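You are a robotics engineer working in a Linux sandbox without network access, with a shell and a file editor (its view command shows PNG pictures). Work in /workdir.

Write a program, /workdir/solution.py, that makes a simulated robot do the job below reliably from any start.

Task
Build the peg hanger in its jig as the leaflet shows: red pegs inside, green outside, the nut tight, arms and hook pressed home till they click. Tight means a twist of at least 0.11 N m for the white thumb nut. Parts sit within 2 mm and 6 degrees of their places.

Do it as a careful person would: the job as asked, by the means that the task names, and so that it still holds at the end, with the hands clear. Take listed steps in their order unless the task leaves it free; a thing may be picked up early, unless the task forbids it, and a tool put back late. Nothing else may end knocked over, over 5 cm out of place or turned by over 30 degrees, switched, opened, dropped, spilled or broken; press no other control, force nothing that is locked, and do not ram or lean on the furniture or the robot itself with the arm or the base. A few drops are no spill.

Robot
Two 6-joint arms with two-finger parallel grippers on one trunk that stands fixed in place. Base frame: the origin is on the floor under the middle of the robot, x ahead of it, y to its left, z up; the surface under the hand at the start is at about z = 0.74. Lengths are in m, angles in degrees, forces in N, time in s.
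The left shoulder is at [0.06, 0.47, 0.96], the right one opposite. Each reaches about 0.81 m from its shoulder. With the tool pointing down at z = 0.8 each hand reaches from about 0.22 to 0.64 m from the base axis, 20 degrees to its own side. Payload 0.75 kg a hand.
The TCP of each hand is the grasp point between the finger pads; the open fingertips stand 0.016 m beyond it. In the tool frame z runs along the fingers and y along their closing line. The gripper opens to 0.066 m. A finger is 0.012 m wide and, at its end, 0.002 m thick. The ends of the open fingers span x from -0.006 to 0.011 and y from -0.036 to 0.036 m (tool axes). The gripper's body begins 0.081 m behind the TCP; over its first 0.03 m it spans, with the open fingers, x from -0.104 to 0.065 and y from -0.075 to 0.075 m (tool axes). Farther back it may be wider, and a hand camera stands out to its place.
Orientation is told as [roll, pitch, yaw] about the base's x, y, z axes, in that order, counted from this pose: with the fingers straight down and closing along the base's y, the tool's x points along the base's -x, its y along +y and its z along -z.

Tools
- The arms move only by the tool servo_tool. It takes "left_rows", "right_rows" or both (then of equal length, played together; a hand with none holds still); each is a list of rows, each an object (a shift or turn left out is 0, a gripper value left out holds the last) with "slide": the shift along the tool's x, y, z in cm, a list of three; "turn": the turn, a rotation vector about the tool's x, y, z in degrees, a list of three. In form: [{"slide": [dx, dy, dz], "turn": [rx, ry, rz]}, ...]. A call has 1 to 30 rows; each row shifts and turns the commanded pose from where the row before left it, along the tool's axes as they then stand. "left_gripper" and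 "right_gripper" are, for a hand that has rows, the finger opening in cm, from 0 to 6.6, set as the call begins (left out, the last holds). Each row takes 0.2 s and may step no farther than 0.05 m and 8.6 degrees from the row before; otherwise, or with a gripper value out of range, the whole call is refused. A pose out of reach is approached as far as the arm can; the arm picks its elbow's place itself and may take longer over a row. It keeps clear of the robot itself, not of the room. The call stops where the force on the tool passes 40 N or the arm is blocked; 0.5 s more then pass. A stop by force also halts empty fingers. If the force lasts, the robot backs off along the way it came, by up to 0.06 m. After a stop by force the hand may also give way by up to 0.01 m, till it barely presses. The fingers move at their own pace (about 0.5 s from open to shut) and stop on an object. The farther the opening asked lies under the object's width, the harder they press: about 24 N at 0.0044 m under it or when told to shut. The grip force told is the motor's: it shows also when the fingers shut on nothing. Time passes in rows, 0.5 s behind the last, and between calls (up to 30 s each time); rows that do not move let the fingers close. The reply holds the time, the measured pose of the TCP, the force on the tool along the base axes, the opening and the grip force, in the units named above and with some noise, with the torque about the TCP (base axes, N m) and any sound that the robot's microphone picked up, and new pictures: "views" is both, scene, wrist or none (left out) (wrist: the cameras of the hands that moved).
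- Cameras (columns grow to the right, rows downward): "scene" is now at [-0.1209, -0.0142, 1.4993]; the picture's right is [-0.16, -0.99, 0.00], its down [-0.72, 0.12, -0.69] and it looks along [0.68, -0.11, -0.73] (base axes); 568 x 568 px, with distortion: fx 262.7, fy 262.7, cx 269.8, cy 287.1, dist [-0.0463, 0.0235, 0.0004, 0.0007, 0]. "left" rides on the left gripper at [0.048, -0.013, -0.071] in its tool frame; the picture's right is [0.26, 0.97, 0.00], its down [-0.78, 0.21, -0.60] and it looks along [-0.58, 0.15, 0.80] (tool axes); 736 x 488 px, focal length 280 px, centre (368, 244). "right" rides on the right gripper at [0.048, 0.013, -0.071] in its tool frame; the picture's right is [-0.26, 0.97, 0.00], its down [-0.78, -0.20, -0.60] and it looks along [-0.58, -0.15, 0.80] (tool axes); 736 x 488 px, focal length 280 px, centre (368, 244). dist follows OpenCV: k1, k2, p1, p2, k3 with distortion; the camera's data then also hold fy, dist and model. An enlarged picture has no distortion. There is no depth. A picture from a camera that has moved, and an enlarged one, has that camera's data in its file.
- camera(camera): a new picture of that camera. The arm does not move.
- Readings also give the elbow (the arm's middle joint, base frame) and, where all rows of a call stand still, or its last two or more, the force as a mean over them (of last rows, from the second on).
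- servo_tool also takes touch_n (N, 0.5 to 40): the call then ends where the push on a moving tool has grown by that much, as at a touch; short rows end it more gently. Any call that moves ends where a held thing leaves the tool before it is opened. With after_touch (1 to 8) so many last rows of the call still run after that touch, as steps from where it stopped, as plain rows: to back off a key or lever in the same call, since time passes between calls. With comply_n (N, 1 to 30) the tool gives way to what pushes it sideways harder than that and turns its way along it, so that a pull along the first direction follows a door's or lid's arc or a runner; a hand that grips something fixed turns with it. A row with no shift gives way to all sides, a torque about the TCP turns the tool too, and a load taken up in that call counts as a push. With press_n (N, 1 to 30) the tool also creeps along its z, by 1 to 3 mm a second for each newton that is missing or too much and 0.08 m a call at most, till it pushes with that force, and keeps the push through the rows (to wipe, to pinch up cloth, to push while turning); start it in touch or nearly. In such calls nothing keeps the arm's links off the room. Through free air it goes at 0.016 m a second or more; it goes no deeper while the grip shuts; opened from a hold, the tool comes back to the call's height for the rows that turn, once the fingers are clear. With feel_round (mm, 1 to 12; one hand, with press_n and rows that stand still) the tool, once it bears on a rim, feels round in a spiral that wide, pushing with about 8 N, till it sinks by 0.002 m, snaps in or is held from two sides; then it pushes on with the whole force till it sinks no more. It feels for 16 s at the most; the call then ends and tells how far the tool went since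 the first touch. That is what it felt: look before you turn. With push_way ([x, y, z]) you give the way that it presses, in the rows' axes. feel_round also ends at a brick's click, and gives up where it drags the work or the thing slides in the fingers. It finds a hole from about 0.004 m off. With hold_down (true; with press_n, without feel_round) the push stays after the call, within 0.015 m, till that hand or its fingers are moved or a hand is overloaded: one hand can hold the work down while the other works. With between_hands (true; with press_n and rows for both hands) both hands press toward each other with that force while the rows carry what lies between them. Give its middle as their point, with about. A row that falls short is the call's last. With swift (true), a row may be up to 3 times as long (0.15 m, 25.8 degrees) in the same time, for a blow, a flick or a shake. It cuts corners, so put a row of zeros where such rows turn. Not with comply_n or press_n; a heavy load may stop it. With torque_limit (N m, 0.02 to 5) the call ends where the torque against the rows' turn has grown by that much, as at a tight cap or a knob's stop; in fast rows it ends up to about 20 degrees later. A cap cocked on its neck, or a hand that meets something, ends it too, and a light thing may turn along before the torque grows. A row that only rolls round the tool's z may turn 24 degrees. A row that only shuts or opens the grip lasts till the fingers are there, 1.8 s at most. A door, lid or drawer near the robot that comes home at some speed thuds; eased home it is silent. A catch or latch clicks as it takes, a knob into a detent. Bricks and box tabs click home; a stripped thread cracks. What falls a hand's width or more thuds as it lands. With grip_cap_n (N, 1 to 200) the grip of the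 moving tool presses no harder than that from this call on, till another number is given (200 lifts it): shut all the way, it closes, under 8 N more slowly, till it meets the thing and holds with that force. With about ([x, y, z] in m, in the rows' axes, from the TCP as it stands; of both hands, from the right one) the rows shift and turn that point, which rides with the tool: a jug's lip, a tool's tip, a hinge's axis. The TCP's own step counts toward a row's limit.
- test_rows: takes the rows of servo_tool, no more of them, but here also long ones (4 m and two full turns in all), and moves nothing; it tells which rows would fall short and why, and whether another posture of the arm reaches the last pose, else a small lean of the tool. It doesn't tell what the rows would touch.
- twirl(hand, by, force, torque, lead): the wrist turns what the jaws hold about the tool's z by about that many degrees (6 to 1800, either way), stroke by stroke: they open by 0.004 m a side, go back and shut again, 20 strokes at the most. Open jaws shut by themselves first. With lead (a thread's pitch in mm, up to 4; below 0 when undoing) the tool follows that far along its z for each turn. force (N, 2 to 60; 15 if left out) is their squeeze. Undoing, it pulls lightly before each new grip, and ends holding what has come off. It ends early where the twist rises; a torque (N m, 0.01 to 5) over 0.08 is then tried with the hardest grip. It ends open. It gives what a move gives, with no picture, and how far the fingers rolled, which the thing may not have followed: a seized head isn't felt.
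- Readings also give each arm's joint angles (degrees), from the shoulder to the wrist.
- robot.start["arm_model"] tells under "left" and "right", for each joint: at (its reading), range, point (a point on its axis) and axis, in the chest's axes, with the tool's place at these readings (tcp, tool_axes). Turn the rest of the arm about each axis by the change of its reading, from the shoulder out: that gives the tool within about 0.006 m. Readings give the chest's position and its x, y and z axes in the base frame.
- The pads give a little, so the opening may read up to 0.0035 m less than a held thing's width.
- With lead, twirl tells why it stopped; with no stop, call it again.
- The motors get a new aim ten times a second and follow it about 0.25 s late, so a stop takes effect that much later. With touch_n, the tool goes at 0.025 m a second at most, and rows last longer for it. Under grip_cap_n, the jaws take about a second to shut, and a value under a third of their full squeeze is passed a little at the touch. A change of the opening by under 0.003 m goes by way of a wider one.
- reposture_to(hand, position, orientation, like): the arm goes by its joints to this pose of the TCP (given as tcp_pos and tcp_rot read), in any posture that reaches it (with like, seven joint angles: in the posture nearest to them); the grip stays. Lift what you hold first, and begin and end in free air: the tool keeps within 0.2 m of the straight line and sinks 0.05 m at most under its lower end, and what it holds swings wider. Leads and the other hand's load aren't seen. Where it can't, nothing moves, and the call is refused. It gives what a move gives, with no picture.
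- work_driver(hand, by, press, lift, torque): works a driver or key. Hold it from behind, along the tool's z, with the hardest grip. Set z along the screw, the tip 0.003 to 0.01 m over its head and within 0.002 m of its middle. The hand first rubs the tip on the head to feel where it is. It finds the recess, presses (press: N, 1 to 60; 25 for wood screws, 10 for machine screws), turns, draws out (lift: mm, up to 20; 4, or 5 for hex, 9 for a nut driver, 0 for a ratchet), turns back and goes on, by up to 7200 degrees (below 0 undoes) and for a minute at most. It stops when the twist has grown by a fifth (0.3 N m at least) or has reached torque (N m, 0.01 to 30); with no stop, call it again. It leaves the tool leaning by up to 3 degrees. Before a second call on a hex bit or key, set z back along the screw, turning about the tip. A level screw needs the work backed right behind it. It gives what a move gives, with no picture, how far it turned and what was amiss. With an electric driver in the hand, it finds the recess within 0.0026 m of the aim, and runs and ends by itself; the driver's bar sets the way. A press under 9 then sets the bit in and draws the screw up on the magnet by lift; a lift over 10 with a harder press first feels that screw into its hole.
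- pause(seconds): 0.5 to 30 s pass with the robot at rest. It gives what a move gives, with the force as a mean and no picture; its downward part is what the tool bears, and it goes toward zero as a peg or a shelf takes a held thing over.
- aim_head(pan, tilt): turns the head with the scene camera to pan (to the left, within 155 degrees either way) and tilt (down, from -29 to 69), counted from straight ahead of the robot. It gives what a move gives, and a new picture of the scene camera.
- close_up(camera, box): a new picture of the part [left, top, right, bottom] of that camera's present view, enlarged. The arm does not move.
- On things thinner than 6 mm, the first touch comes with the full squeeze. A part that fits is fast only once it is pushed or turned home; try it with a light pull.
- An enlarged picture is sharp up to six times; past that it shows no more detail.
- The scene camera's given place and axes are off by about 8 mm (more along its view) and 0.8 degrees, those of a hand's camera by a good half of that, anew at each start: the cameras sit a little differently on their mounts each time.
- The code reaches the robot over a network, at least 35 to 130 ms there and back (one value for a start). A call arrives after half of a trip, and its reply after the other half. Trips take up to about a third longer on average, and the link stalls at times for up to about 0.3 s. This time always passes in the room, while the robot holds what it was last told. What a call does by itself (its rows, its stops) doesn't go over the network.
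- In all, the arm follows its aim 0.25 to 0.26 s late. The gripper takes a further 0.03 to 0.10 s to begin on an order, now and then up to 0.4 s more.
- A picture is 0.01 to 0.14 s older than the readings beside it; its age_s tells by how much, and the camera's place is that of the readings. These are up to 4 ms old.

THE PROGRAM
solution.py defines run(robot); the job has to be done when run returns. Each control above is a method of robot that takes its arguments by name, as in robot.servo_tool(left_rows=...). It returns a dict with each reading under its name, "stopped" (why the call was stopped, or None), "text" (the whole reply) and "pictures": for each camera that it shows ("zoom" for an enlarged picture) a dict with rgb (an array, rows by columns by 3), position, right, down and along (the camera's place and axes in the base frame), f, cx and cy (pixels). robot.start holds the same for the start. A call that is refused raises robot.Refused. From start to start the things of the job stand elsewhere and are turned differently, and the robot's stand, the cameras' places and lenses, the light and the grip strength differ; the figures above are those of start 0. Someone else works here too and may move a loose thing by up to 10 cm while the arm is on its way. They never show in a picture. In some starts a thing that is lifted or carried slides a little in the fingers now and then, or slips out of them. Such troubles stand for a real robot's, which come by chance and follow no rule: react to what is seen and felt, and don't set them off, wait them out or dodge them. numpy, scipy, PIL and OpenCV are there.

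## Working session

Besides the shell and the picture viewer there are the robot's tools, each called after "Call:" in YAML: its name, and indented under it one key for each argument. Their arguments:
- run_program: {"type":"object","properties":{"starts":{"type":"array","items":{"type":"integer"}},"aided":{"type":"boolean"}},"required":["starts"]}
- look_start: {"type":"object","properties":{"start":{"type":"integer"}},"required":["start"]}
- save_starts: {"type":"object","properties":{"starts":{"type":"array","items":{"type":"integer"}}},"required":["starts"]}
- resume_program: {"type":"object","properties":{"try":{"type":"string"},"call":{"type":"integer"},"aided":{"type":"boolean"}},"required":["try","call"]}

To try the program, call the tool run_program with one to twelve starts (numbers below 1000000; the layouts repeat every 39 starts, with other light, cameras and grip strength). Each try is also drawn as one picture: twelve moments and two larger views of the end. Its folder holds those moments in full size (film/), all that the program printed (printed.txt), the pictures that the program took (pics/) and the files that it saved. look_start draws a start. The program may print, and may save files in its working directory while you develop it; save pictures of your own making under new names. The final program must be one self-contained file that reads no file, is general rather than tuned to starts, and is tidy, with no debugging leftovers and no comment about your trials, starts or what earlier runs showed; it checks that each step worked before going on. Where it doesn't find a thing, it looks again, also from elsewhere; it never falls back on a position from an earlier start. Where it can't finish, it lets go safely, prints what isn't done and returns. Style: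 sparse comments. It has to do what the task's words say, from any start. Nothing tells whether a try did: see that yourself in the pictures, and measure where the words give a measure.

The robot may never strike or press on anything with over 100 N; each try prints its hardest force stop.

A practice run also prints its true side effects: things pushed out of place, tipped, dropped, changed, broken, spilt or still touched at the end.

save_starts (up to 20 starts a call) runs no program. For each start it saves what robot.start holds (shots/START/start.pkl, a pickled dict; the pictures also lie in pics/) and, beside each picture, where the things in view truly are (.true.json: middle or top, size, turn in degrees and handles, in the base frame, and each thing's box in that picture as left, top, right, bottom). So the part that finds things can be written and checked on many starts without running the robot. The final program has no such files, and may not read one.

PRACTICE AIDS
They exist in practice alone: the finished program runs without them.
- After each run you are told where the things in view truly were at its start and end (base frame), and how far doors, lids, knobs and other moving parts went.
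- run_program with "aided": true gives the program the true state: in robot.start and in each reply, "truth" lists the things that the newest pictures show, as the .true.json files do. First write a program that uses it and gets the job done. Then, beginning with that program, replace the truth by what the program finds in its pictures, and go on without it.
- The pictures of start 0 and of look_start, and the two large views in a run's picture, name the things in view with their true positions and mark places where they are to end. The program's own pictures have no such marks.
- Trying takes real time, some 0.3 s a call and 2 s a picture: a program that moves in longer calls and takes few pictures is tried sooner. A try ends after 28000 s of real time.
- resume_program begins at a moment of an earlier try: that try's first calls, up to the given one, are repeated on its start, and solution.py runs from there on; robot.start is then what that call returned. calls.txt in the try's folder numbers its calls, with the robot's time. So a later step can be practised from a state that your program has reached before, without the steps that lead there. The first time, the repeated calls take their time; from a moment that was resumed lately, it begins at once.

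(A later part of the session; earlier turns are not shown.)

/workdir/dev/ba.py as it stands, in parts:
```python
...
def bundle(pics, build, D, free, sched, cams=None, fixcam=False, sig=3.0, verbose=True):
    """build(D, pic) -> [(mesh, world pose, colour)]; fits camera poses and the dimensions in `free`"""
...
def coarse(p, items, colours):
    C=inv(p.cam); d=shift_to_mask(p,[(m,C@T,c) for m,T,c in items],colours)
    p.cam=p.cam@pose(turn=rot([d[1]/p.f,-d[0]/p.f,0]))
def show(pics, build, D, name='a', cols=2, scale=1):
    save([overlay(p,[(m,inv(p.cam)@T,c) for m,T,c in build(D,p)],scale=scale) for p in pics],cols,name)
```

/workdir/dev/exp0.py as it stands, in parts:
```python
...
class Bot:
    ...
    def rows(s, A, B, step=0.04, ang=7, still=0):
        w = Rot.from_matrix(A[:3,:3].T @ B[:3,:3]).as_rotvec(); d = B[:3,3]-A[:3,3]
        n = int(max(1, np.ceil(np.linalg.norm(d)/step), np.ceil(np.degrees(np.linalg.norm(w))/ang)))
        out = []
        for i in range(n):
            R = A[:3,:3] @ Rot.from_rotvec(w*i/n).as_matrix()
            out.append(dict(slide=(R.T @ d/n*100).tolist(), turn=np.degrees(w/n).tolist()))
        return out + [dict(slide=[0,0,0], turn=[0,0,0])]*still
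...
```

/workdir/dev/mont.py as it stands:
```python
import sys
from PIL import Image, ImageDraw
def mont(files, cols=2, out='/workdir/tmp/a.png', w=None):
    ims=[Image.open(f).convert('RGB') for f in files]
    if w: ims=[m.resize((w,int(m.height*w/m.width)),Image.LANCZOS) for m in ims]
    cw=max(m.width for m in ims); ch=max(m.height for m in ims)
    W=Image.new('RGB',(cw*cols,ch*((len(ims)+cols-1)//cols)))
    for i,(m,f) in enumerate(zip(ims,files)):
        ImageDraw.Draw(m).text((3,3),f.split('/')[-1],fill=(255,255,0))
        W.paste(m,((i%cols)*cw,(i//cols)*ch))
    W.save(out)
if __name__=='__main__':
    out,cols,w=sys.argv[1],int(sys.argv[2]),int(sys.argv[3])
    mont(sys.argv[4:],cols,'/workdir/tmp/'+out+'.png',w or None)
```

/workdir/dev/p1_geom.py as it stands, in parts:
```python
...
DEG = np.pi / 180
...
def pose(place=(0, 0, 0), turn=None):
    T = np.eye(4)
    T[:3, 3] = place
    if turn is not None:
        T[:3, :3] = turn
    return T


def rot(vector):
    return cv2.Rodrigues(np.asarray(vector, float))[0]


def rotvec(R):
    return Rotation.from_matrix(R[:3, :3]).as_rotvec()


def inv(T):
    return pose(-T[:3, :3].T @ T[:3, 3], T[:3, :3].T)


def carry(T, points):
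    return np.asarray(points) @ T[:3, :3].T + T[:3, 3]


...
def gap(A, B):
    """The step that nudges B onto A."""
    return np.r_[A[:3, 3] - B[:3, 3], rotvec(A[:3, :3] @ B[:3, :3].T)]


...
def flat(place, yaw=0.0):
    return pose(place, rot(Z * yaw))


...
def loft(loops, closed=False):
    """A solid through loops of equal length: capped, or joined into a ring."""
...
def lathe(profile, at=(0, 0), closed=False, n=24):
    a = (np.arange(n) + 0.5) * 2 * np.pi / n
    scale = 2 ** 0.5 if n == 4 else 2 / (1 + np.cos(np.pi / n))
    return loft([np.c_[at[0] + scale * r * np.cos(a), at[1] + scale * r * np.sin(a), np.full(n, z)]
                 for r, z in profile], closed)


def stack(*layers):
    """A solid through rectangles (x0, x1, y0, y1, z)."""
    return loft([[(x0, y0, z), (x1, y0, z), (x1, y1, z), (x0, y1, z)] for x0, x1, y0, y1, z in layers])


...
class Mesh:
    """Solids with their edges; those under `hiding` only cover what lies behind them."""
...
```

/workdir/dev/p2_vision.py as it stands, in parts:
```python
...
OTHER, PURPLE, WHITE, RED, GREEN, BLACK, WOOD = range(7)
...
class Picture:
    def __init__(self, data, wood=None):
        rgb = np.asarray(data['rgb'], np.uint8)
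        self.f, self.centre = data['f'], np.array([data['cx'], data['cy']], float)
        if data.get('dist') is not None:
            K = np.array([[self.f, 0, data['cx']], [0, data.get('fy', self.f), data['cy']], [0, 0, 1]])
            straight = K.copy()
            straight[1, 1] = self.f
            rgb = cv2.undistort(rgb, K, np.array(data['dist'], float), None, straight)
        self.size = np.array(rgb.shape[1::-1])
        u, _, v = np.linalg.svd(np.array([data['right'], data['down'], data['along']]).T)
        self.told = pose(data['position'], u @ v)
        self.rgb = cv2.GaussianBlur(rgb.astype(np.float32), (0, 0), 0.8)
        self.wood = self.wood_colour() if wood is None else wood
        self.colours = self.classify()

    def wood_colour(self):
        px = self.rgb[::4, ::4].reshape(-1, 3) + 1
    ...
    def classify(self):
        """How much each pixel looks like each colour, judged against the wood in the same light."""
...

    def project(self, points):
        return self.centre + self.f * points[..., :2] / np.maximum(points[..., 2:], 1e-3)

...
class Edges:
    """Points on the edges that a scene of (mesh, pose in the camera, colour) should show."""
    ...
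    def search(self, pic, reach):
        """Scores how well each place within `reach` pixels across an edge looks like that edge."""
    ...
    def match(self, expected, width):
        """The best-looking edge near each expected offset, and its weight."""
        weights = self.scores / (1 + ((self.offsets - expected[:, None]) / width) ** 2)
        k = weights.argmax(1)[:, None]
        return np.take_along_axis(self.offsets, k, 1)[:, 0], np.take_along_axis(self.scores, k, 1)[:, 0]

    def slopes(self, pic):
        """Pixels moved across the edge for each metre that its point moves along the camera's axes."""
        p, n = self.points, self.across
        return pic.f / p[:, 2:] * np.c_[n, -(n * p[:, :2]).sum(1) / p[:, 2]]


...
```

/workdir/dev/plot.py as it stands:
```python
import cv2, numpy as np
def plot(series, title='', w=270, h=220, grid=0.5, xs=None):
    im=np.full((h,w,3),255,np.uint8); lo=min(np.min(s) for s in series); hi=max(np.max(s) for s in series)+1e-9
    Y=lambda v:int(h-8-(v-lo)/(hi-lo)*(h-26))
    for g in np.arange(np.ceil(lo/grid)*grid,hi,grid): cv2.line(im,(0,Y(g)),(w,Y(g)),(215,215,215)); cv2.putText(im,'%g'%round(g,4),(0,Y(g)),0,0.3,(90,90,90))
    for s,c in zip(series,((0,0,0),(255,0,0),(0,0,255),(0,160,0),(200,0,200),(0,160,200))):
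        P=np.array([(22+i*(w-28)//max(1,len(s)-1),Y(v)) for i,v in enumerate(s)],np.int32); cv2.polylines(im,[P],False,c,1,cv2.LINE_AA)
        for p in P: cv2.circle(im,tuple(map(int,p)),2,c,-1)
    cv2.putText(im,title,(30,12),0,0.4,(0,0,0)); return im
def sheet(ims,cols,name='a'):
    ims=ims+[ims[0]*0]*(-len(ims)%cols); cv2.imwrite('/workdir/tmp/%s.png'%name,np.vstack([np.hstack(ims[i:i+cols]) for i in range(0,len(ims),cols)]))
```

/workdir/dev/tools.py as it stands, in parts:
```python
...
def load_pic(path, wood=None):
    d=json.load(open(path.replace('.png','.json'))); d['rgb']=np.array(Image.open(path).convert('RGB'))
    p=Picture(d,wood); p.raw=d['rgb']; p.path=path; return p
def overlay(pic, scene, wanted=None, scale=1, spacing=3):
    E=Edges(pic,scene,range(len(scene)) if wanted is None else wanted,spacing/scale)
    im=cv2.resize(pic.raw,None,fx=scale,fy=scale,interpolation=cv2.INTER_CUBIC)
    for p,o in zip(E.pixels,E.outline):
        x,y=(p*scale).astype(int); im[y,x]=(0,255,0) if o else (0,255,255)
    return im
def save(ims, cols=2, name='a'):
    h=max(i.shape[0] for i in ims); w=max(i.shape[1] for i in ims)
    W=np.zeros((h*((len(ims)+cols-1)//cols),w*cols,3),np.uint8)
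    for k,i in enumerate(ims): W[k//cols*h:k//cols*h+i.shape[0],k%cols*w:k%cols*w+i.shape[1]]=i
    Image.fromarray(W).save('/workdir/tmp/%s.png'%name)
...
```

View /workdir/tmp/a.png

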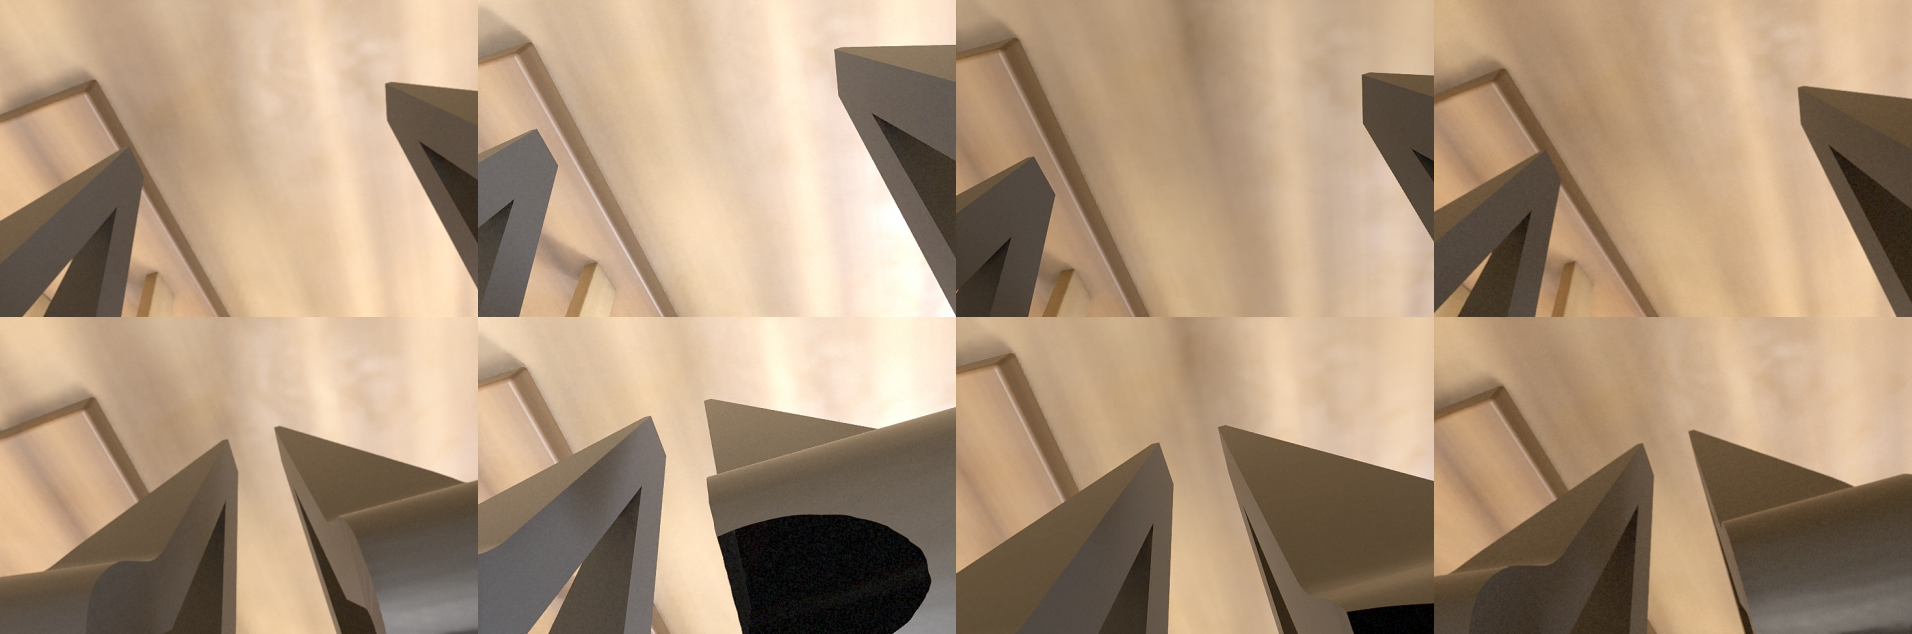

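```bash
cd /workdir/dev; cat >> p2_vision.py <<'E'


def likeness(pic, edges, shift, inset):
    """How well an outline, put at each set of pixels in `shift`, parts the colours that it should."""
    total = 0
    for side, sign in enumerate((-1, 1)):
        for colour in set(edges.colours[side, edges.outline]) - {OTHER, WOOD}:
            k = edges.outline & (edges.colours[side] == colour)
            image = pic.blurred(colour, inset)
            for way in (1, -1):
                at = (shift[:, k] + way * sign * inset * edges.across[k] - 0.5).astype(np.float32)
                total = total + way * cv2.remap(image, at, None, cv2.INTER_LINEAR,
                                                borderMode=cv2.BORDER_REPLICATE).sum(1)
    return total / max(1, edges.outline.sum())


def rough_fit(pic, edges, origin, cov, insets, count=1500):
    """The likeliest step of a thing about its origin, by annealed random search."""
    random = np.random.default_rng(0)
    values, vectors = np.linalg.eigh(cov)
    root = vectors * np.sqrt(np.maximum(values, 0))
    draws = 1.4 * random.normal(size=(count, 6))
    for n, inset in enumerate(insets):
        steps = draws @ root.T
        turns = Rotation.from_rotvec(steps[:, 3:]).as_matrix()
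        points = (edges.points - origin) @ turns.transpose(0, 2, 1) + (origin + steps[:, :3])[:, None]
        order = np.argsort(0.006 * (draws ** 2).sum(1) - likeness(pic, edges, pic.project(points), inset))
        best, kept = steps[order[0]], draws[order[:20]]
        draws = np.vstack([kept, np.repeat(kept, 30, 0) + 0.7 * 0.6 ** n * random.normal(size=(600, 6))])
    return best
E
python3 - <<'E'
s=open('/workdir/dev/p2_vision.py').read()
s=s.replace("""        self.colours = self.classify()
""","""        self.colours = self.classify()
        self.cache = {}
""").replace("""    def project(self, points):""","""    def blurred(self, colour, width):
        if (colour, width) not in self.cache:
            self.cache[colour, width] = cv2.GaussianBlur(self.colours[..., colour], (0, 0), 0.6 * width)
        return self.cache[colour, width]

    def project(self, points):""")
open('/workdir/dev/p2_vision.py','w').write(s)
E
cat > g_finger.py <<'E'
exec(open('ba.py').read())
M=np.array([[-0.25592,-0.77553,-0.57711,0.04785],[0.9667,-0.20556,-0.15245,0.01273],[-0.0004,-0.59691,0.80231,-0.06996],[0,0,0,1]])
def fingers(D,w):
    g=type('g',(),D); out=[];hide=[]
    for s in (1,-1):
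        Y_=lambda y: s*(w/2+y)
        wedge=loft([[(g.a0,Y_(g.g0),g.z0a),(g.b0,Y_(g.g0),16),(g.b0,Y_(g.t0),16),(g.a0,Y_(g.t0),g.z0a)],[(g.a1,Y_(g.g1),-30),(g.b1,Y_(g.g1),-30),(g.b1,Y_(g.t1),-30),(g.a1,Y_(g.t1),-30)]])
        a=np.linspace(0,2*np.pi,16,endpoint=False)
        bulge=loft([[(g.cx+g.cr*np.cos(t),Y_(y),g.cz+g.cr*np.sin(t)) for t in a] for y in (g.g2,g.t2)])
        out+=[wedge,bulge]; hide+=[loft([[(g.a1,Y_(g.g1),-30),(g.b1,Y_(g.g1),-30),(g.b1,Y_(g.t1),-30),(g.a1,Y_(g.t1),-30)],[(-24,Y_(g.g2),-56),(20,Y_(g.g2),-56),(20,Y_(g.t2),-56),(-24,Y_(g.t2),-56)]]),box(-16,19,min(Y_(2),Y_(22)),max(Y_(2),Y_(22)),-81,-56)]
    return Mesh(*out,hiding=hide)
D=dict(a0=-4,b0=7,g0=0,t0=1.5,z0a=16,a1=-17,b1=19,g1=1.5,t1=17,cx=17,cz=-42,cr=11,g2=2,t2=21)
pics=[]
for s in (1,7,12,15):
    L=pickle.load(open('../runs/004_start%d/log.pkl'%s,'rb'))
    ws=[e['reply']['right_width'] for i,e in enumerate(L[:-1]) if L[i+1].get('tag')=='finger' and e['name']=='servo_tool']; print(ws)
    for n,z,w in zip(('006','009','012','016','019'),('007','010','014','017','020'),ws):
        p=load_pic('../runs/004_start%d/pics/%s_right.png'%(s,n)); p.w=w*1e3; p.s=s; pics.append(p)
        q=load_pic('../runs/004_start%d/pics/%s_zoom.png'%(s,z),p.wood); q.w=w*1e3; q.s=s; pics.append(q)
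cov=np.diag([0.007**2]*3+[0.008**2]*3)
cams={}
for p in pics:
    if p.s not in cams:
        C=M.copy()
        for it in range(2):
            E=Edges(p,[(fingers(D,p.w),inv(C),BLACK)],[0],10)
            d=rough_fit(p,E,np.zeros(3),cov/(1+3*it),(12,8,6,4,3,3)); C=inv(pose(d[:3],rot(d[3:]))@inv(C))
        cams[p.s]=C; print(gap(C,M)*1e3)
save([overlay(p,[(fingers(D,p.w),inv(cams[p.s]),BLACK)]) for p in pics if p.f<300 and p.w>60 or p.f<300 and 10<p.w<14],2)
pickle.dump(cams,open('fcams.pkl','wb'))
E
python3 g_finger.py; cd ..; python3 dev/mont.py a 1 1100 tmp/a.png
```

```text
[0.066, 0.0449, 0.0251, 0.0119, 0.0]
[0.0659, 0.0449, 0.0251, 0.012, 0.0]
[0.066, 0.045, 0.025, 0.012, 0.0]Traceback (most recent call last):
  File "/workdir/dev/g_finger.py", line 19, in <module>
    q=load_pic('../runs/004_start%d/pics/%s_zoom.png'%(s,z),p.wood); q.w=w*1e3; q.s=s; pics.append(q)
  File "<string>", line 4, in load_pic
FileNotFoundError: [Errno 2] No such file or directory: '../runs/004_start12/pics/014_zoom.json'
```

View /workdir/tmp/a.png

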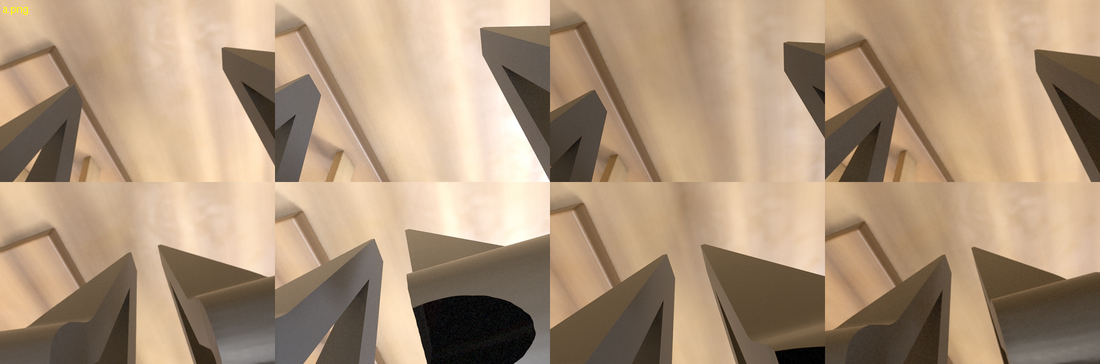

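```bash
cd /workdir/dev; python3 - <<'E'
s=open('g_finger.py').read()
s=s.replace("""    for n,z,w in zip(('006','009','012','016','019'),('007','010','014','017','020'),ws):
        p=load_pic('../runs/004_start%d/pics/%s_right.png'%(s,n));""","""    F=sorted(glob.glob('../runs/004_start%d/pics/*.png'%s))[3:]
    for n,z,w in zip(F[0::2],F[1::2],ws):
        p=load_pic(n);""").replace("load_pic('../runs/004_start%d/pics/%s_zoom.png'%(s,z),p.wood)","load_pic(z,p.wood)").replace("10<p.w<14],2)","24<p.w<26],2)")
open('g_finger.py','w').write(s)
E
time python3 g_finger.py
```

```text
[0.066, 0.0449, 0.0251, 0.0119, 0.0]
[0.0659, 0.0449, 0.0251, 0.012, 0.0]
[0.066, 0.045, 0.025, 0.012, 0.0]
[0.066, 0.045, 0.025, 0.012, 0.0]
[  3.28  -5.25  -2.51  -4.73 -10.3   -4.69]
[-10.64   2.35   8.38 -12.14  -3.75   3.21]
[ -7.92  -3.71  17.35 -10.25  -2.7   -0.99]
[ 2.83  0.21 -2.82 -0.95 -9.54  0.58]
real	0m5.408s
user	0m4.834s
sys	0m0.683s
```

View /workdir/tmp/a.png

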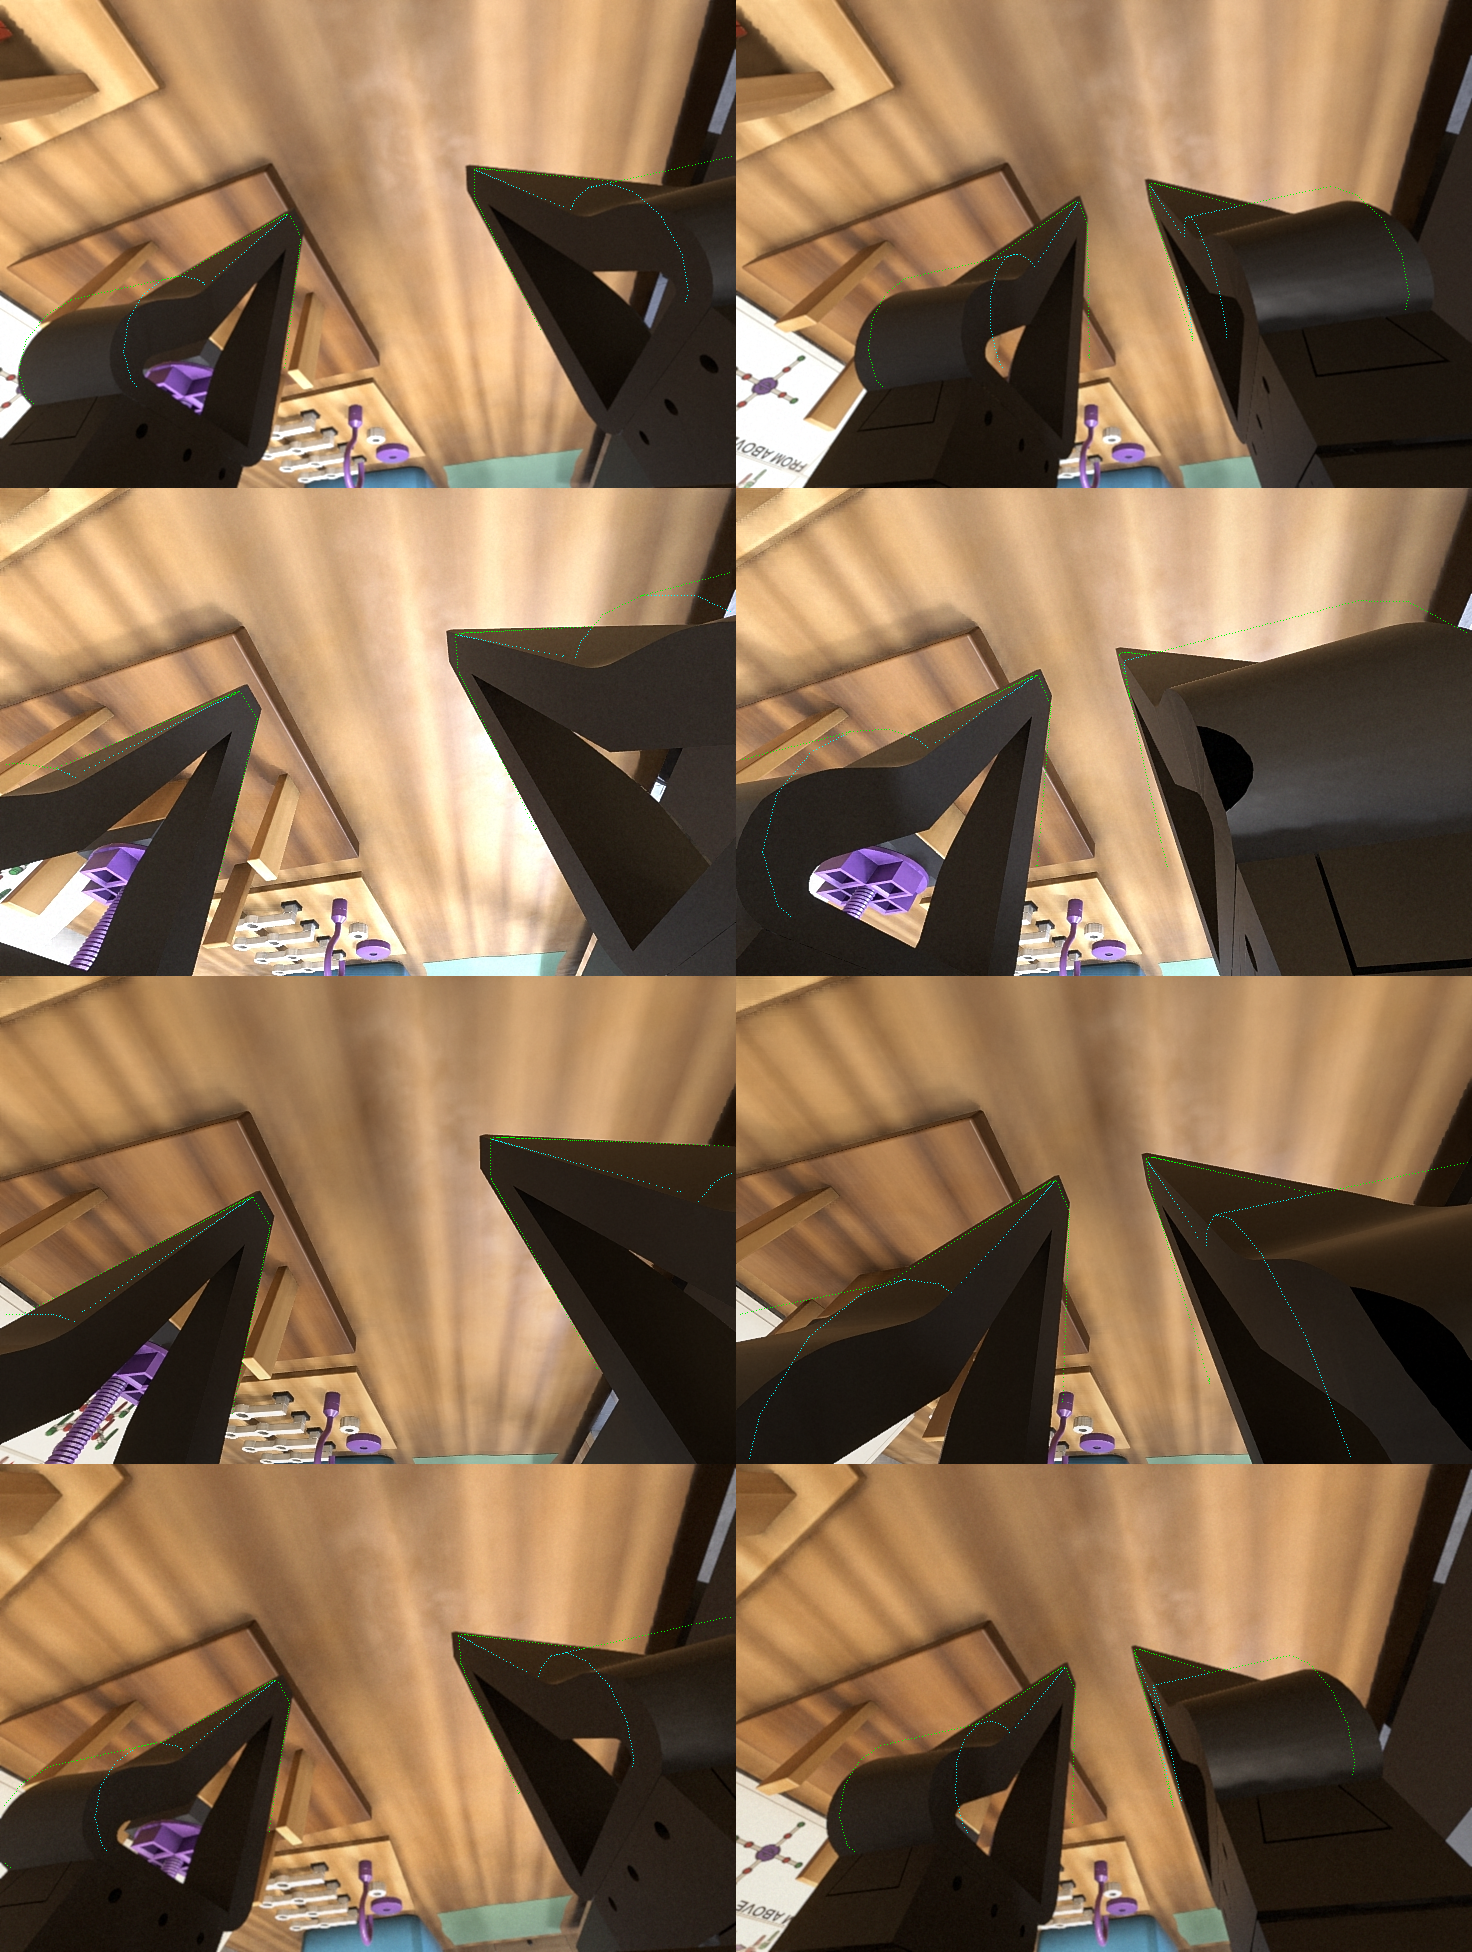

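```bash
cd /workdir/dev; cat >> g_finger.py <<'E'
D.update(cx=16,cz=-47,cr=10,g2=4,t2=23)
D0=dict(D); S_=list(cams); fr=[k for k in D if k not in ('z0a',)]
for reach in (24,16,12,8,6,4,4):
    n=len(fr)+6*len(S_); rows=[]; cache={}
    def B(key,w):
        if (key,round(w,1)) not in cache: cache[key,round(w,1)]=fingers(D if key is None else {**D,key:D[key]+0.01},w)
        return cache[key,round(w,1)]
    for p in pics:
        k=S_.index(p.s); C=inv(cams[p.s]); E=Edges(p,[(B(None,p.w),C,BLACK)],[0],6); E.search(p,reach); E.scores*=E.outline[:,None]; S=E.slopes(p)
        J=np.zeros((len(S),n)); J[:,len(fr)+6*k:][:,:6]=-np.c_[S,np.cross(E.points,S)]
        for j,name in enumerate(fr):
            m=B(name,p.w); e=m.points[m.edges[E.edge]]; P=carry(C,e[:,0]+E.along[:,None]*(e[:,1]-e[:,0])); J[:,j]=((P-E.points)*S).sum(1)/0.01
        E.wt=np.minimum(1,(E.points[:,2]/0.06)**2)
        rows.append((E,J))
    x=np.zeros(n); pr=np.r_[np.full(len(fr),1/5**2),np.tile([1/0.006**2]*3+[1/0.008**2]*3,len(S_))]*10
    x0=np.r_[[D0[a]-D[a] for a in fr],np.concatenate([np.r_[(inv(cams[s])@M)[:3,3],rotvec(inv(cams[s])@M)] for s in S_])]
    for width in np.geomspace(reach,max(1.0,reach/5),5):
        H=np.diag(pr); g=pr*x0; stats=[]
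        for E,J in rows:
            off,sc=E.match(J@x,width); r=off-J@x; w=sc/(1+(r/width)**2)**2*E.wt
            H=H+J.T@(J*w[:,None]); g=g+J.T@(w*off); stats.append(np.mean(((abs(r)<1.2)&(sc>0.2))[E.outline]))
        x=np.linalg.solve(H,g)
    for j,name in enumerate(fr): D[name]+=x[j]
    for k,s in enumerate(S_): d=x[len(fr)+6*k:][:6]; cams[s]=cams[s]@pose(d[:3],rot(d[3:]))
sd=np.sqrt(np.diag(np.linalg.inv(H)))
print('inliers',np.array(stats)); print({a:(round(float(D[a]),2),round(float(sd[j]),2)) for j,a in enumerate(fr)})
for s in S_: d=gap(cams[s],M); print(s,d[:3]*1e3,d[3:]/DEG)
save([overlay(p,[(fingers(D,p.w),inv(cams[p.s]),BLACK)]) for p in pics if p.s in (1,7) and (p.f<300 and p.w>60 or p.f>300 and 10<p.w<14)],2)
pickle.dump(cams,open('fcams.pkl','wb'))
E
time python3 g_finger.py | tail -9; cp ../tmp/a.png ../tmp/b.png; python3 an3.py | tail -4
```

```text
[ -7.92  -3.71  17.35 -10.25  -2.7   -0.99]
[ 2.83  0.21 -2.82 -0.95 -9.54  0.58]
inliers [0.8  0.98 0.81 0.98 0.77 0.96 0.66 0.92 0.25 0.13 0.91 1.   0.77 0.97 0.77 0.73 0.46 0.64 0.26 0.04 0.97 0.99 0.92 0.99 0.84 1.   0.76 0.99 0.09 0.03 0.83 0.98 0.76 0.99 0.75 0.96 0.75 0.86 0.24
 0.12]
{'a0': (-1.78, 0.57), 'b0': (8.16, 0.57), 'g0': (-0.01, 0.01), 't0': (1.65, 0.04), 'a1': (-17.99, 0.57), 'b1': (17.5, 0.57), 'g1': (4.55, 0.02), 't1': (22.0, 0.08), 'cx': (17.79, 0.57), 'cz': (-49.65, 0.07), 'cr': (9.75, 0.06), 'g2': (6.84, 0.05), 't2': (25.57, 0.05)}
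1 [  5.64  -3.18 -10.23] [ 0.33 -0.25  0.16]
7 [-8.56  3.99  1.27] [-0.28 -0.16  0.34]
12 [-5.89 -2.69 10.77] [-0.38  0.33  0.06]
15 [  4.97   2.05 -10.55] [0.39 0.02 0.31]
1 off [-0.74  0.43 -0.68  1.13  1.96  2.58] mount [  5.45  -3.59 -10.68] [ 0.12 -0.08  0.12] base [1.99 0.5  0.43] rms [0.42 0.56 0.47 0.09 0.08 0.05]
7 off [ 0.08  0.26 -0.52 -0.25  0.98  1.3 ] mount [-8.89  3.62  1.59] [-0.37  0.18 -0.03] base [0.82 0.35 0.21] rms [0.21 0.23 0.21 0.07 0.04 0.03]
12 off [ 0.55 -0.14  0.35 -1.13 -1.08  0.01] mount [-6.21 -2.62 10.29] [-0.43  0.53  0.01] base [-1.05 -0.15 -0.21] rms [0.39 0.34 0.21 0.04 0.04 0.02]
15 off [-1.5  -0.23 -0.16  3.68  0.79  0.78] mount [ 5.28  1.59 -9.55] [0.26 0.18 0.02] base [ 0.52 -0.49  0.29] rms [0.4  0.35 0.27 0.09 0.08 0.03]
real	0m8.878s
user	0m8.779s
sys	0m0.515s
```

View /workdir/tmp/b.png

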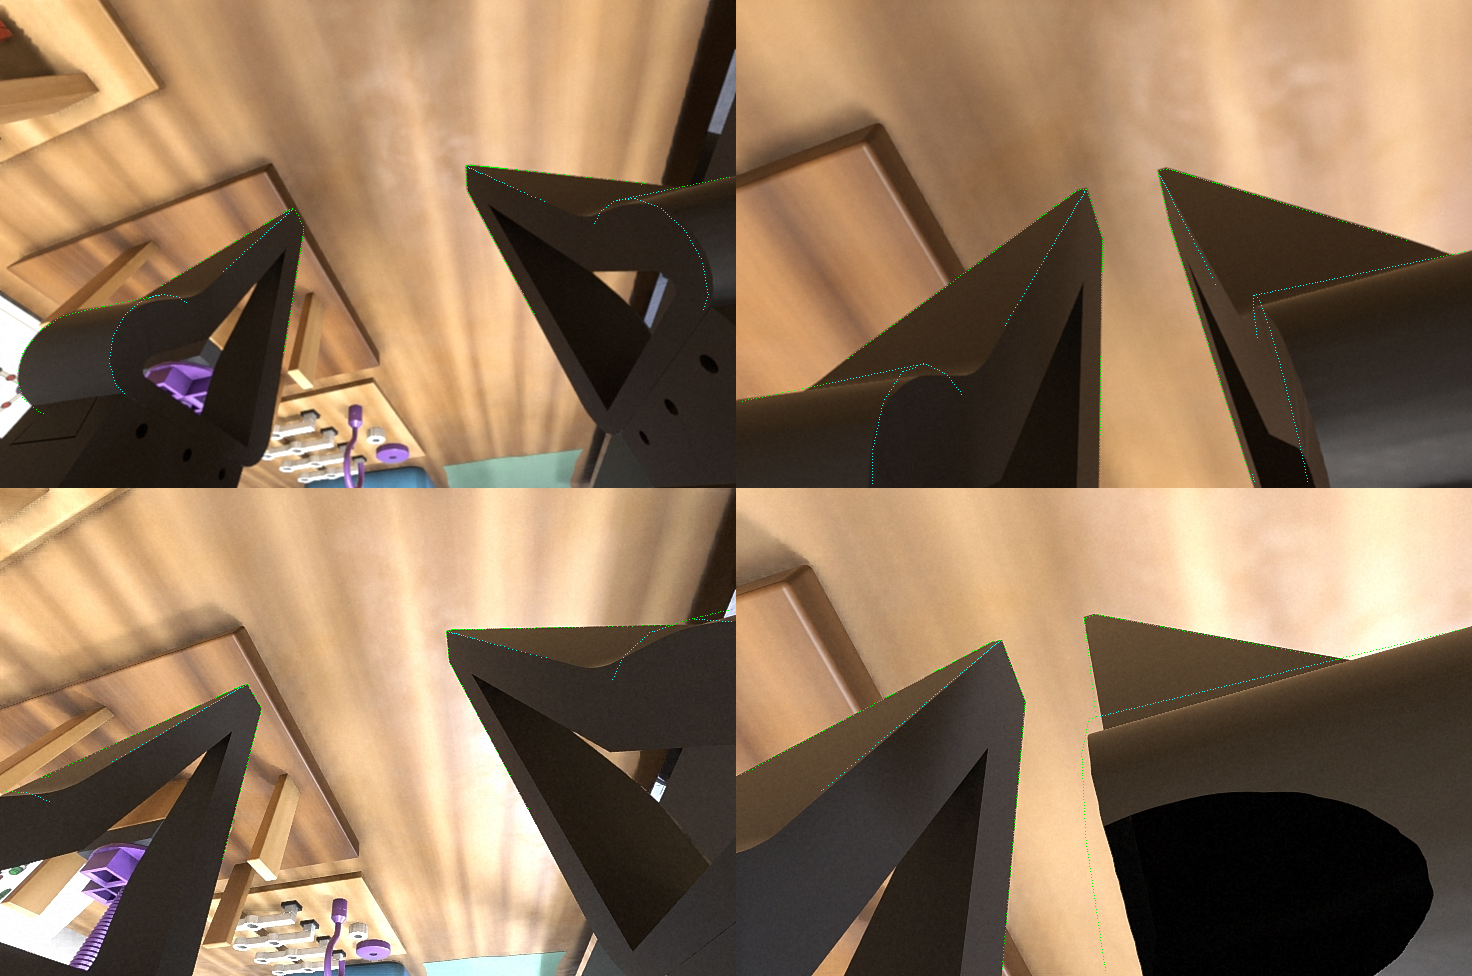

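```bash
cd /workdir; R=runs/003_start0/pics; Q=runs/002_start0/pics; python3 dev/mont.py a 3 640 $R/063_right.png $R/066_right.png $R/000_right.png $Q/001_zoom.png $Q/002_zoom.png $Q/003_zoom.png $Q/004_zoom.png $Q/005_zoom.png $Q/006_zoom.png
```

```text
(no output)
```

View /workdir/tmp/a.png

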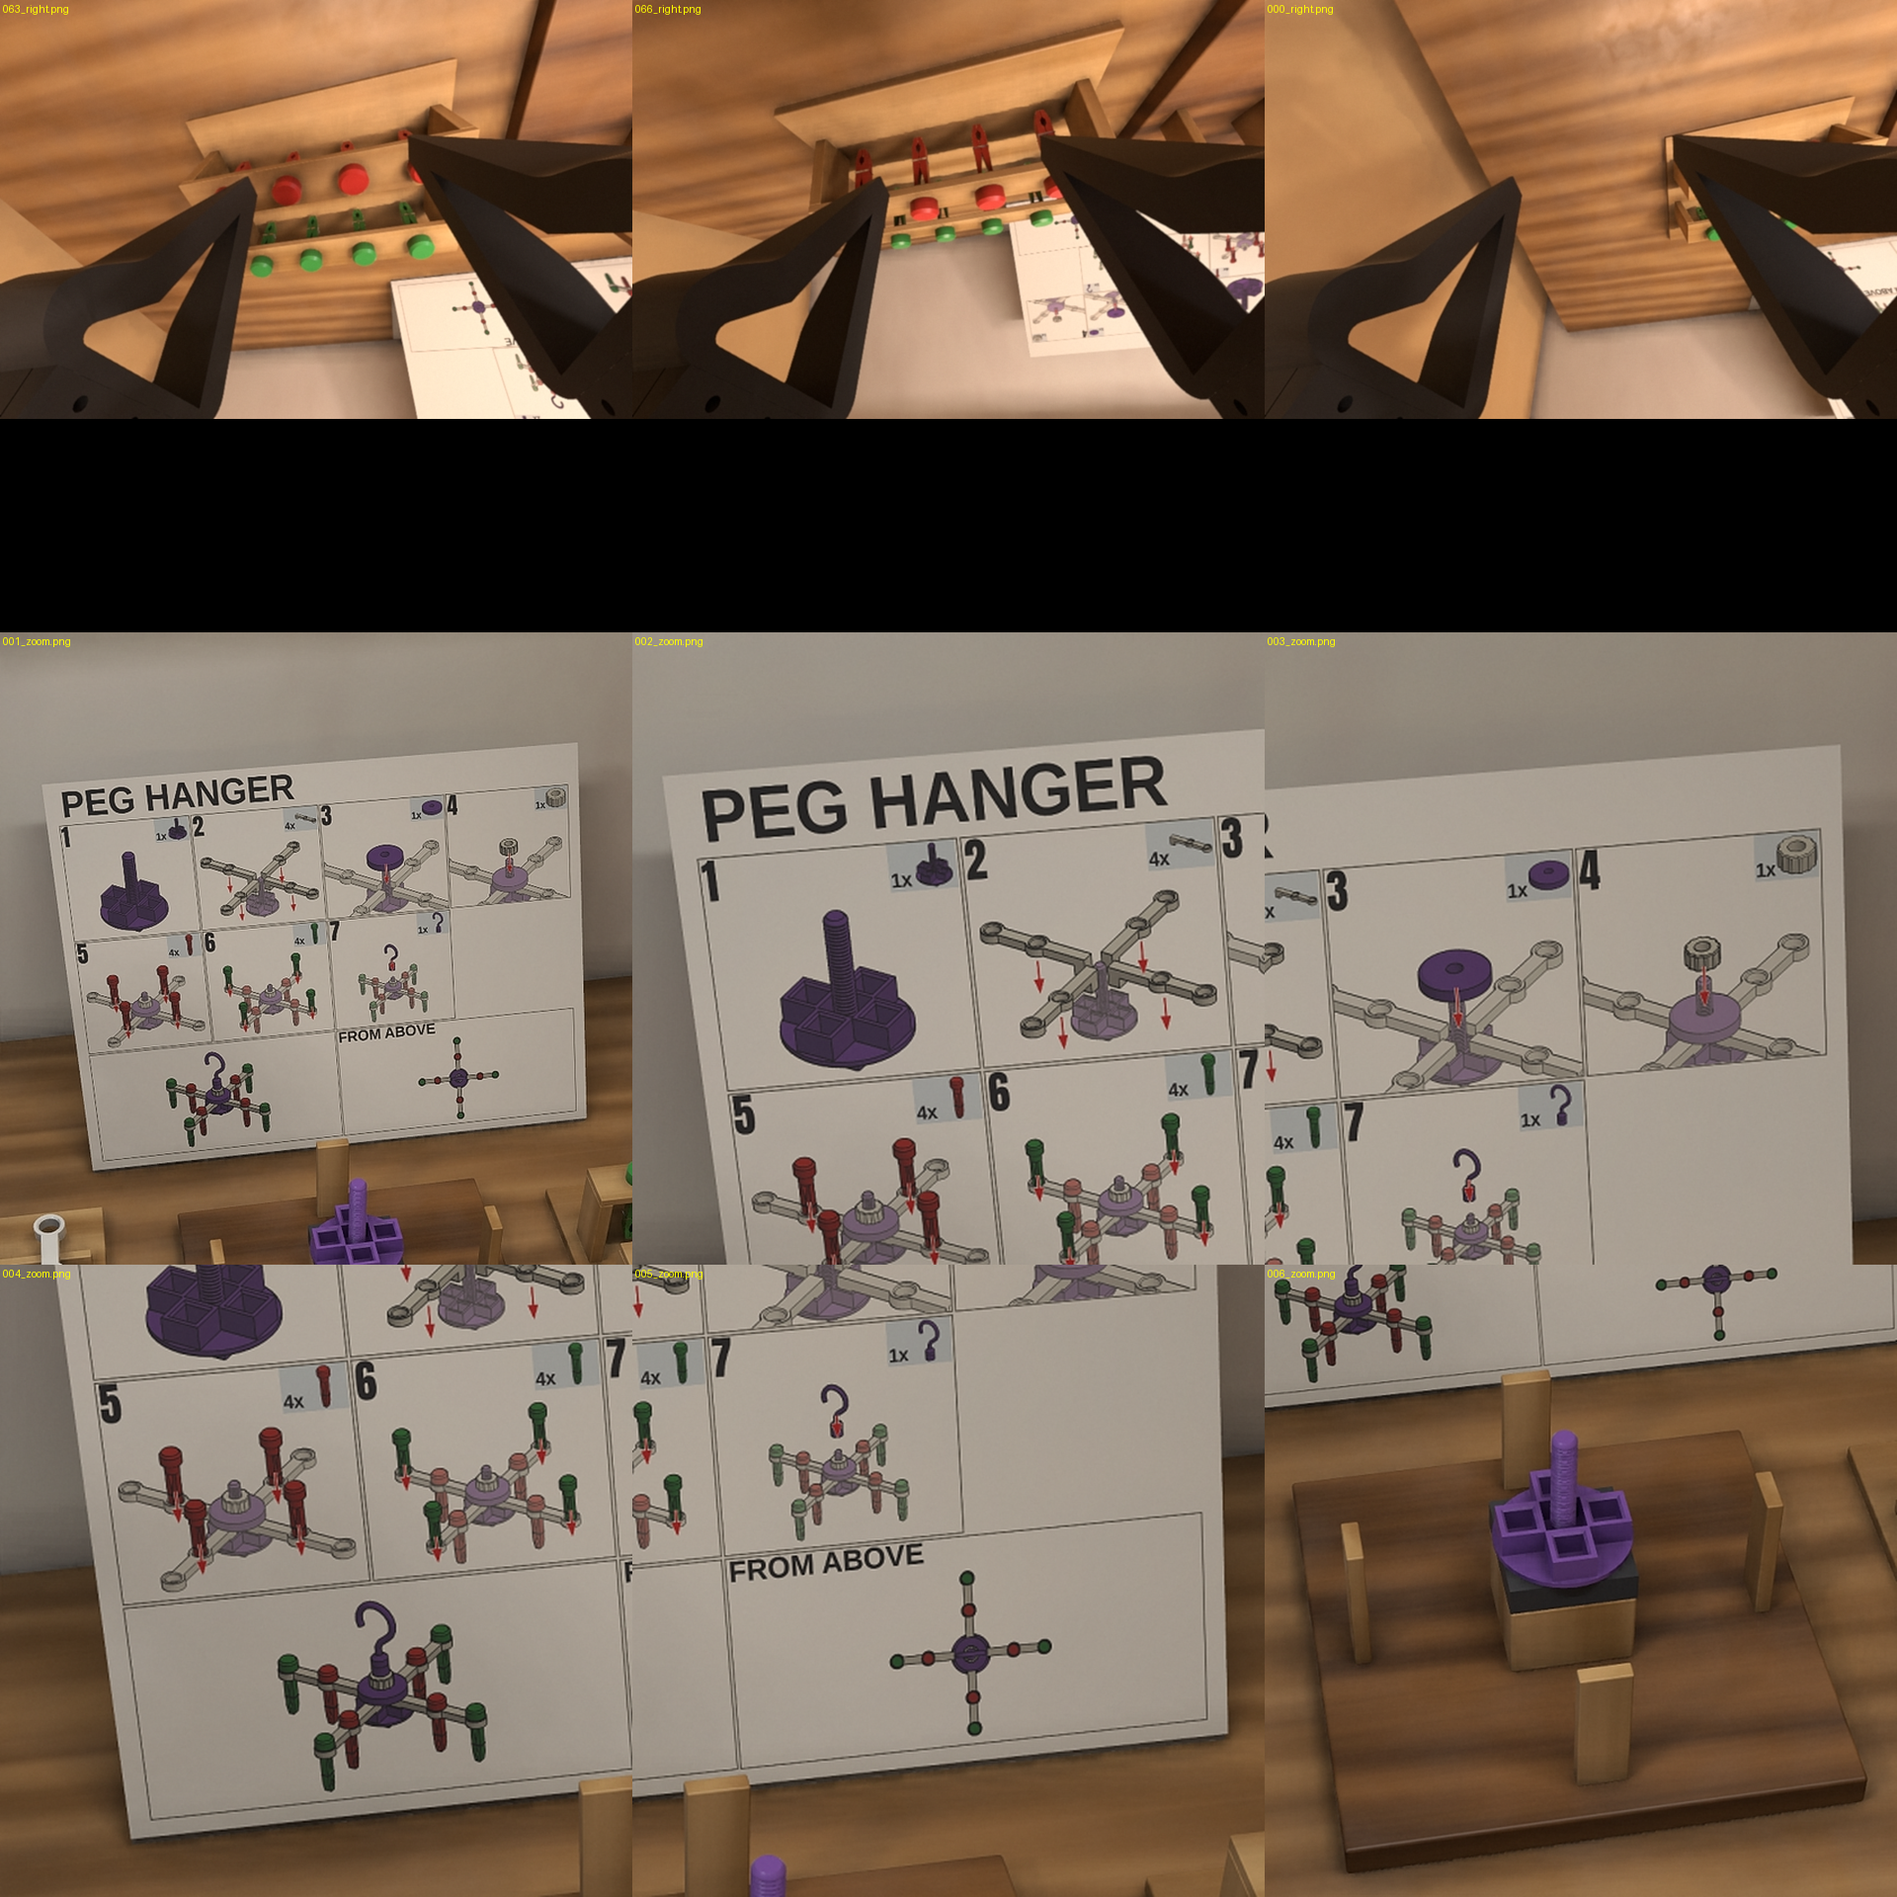

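```bash
cd /workdir/dev; cat > g_rack.py <<'E'
exec(open('ba.py').read())
R='/workdir/runs/003_start0/pics/'
wood=load_pic(R+'063_right.png').wood
P={k:load_pic(R+n+'.png',wood) for k,n in dict(w63='063_right',w66='066_right',z64='064_zoom',z67='067_zoom').items()}
def build(D,p):
    g=type('g',(),D)
    peg=Mesh(lathe([(g.r,0),(g.r,g.h1),(g.r2,12)]),stack((-g.t,g.t,-g.w0,g.w0,g.z0),(-g.t,g.t,-g.w1,g.w1,g.z1),(-g.t,g.t,-g.w2,g.w2,0)))
    rack=Mesh(box(-g.bx,g.bx,-g.by,g.by,0,g.bz),*[box(x-g.sw,x+g.sw,-g.sy,g.sy,g.s0,75) for x in (-50,30)],*[box(x-g.sw,x+g.sw,min(s*g.l0,s*g.l1),max(s*g.l0,s*g.l1),g.bz,g.s0) for x in (-50,30) for s in (1,-1)])
    B=flat([0.5604,-0.4458,0.74],-0.6*DEG)
    return [(peg,B@flat([x*MM,y*MM,0.075]),c) for x,c in ((-50,RED),(30,GREEN)) for y in (-75,-25,25,75)]+[(rack,B,WOOD)]
D=dict(r=11,h1=9.5,r2=9,t=4,w0=3,w1=6,w2=6,z0=-58,z1=-48,bx=100,by=120,bz=9,sw=18,sy=115,s0=69,l0=103,l1=115)
wide=[P['w63'],P['w66']]
for p in wide: p.cam=p.told.copy(); coarse(p,build(D,p),[RED,GREEN])
bundle(wide,build,D,[],[(10,0),(8,0),(5,0)])
P['z64'].cam=P['w63'].cam.copy(); P['z67'].cam=P['w66'].cam.copy()
pics=list(P.values())
D=bundle(pics,build,D,list(D),[(15,1),(12,1),(8,1),(6,1),(6,1),(4,1),(4,1)],sig=3)
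show(pics,build,D)
E
python3 g_rack.py
```

```text
inliers [0.53 0.45]
{}
63_right.png [-0.54 -4.66  4.69] [-1.14  0.02  1.17]
66_right.png [-2.58 -2.56  4.88] [-0.99  0.34  1.13]
inliers [0.62 0.59 0.56 0.49]
{'r': (10.76, 0.02), 'h1': (9.41, 0.05), 'r2': (9.03, 0.03), 't': (4.23, 0.09), 'w0': (2.89, 0.06), 'w1': (5.43, 0.05), 'w2': (5.8, 0.11), 'z0': (-57.57, 0.1), 'z1': (-47.61, 0.31), 'bx': (100.13, 0.13), 'by': (120.45, 0.21), 'bz': (8.09, 0.13), 'sw': (18.35, 0.03), 'sy': (110.66, 0.21), 's0': (69.6, 0.04), 'l0': (100.72, 0.06), 'l1': (109.79, 0.17)}
63_right.png [-0.73 -4.97  4.95] [-1.08  0.03  1.21]
66_right.png [-2.9  -4.11  4.56] [-0.77  0.23  1.5 ]
064_zoom.png [-0.56 -5.46  4.25] [-1.02  0.02  1.26]
067_zoom.png [-2.23 -4.09  3.77] [-0.9   0.02  1.61]
```

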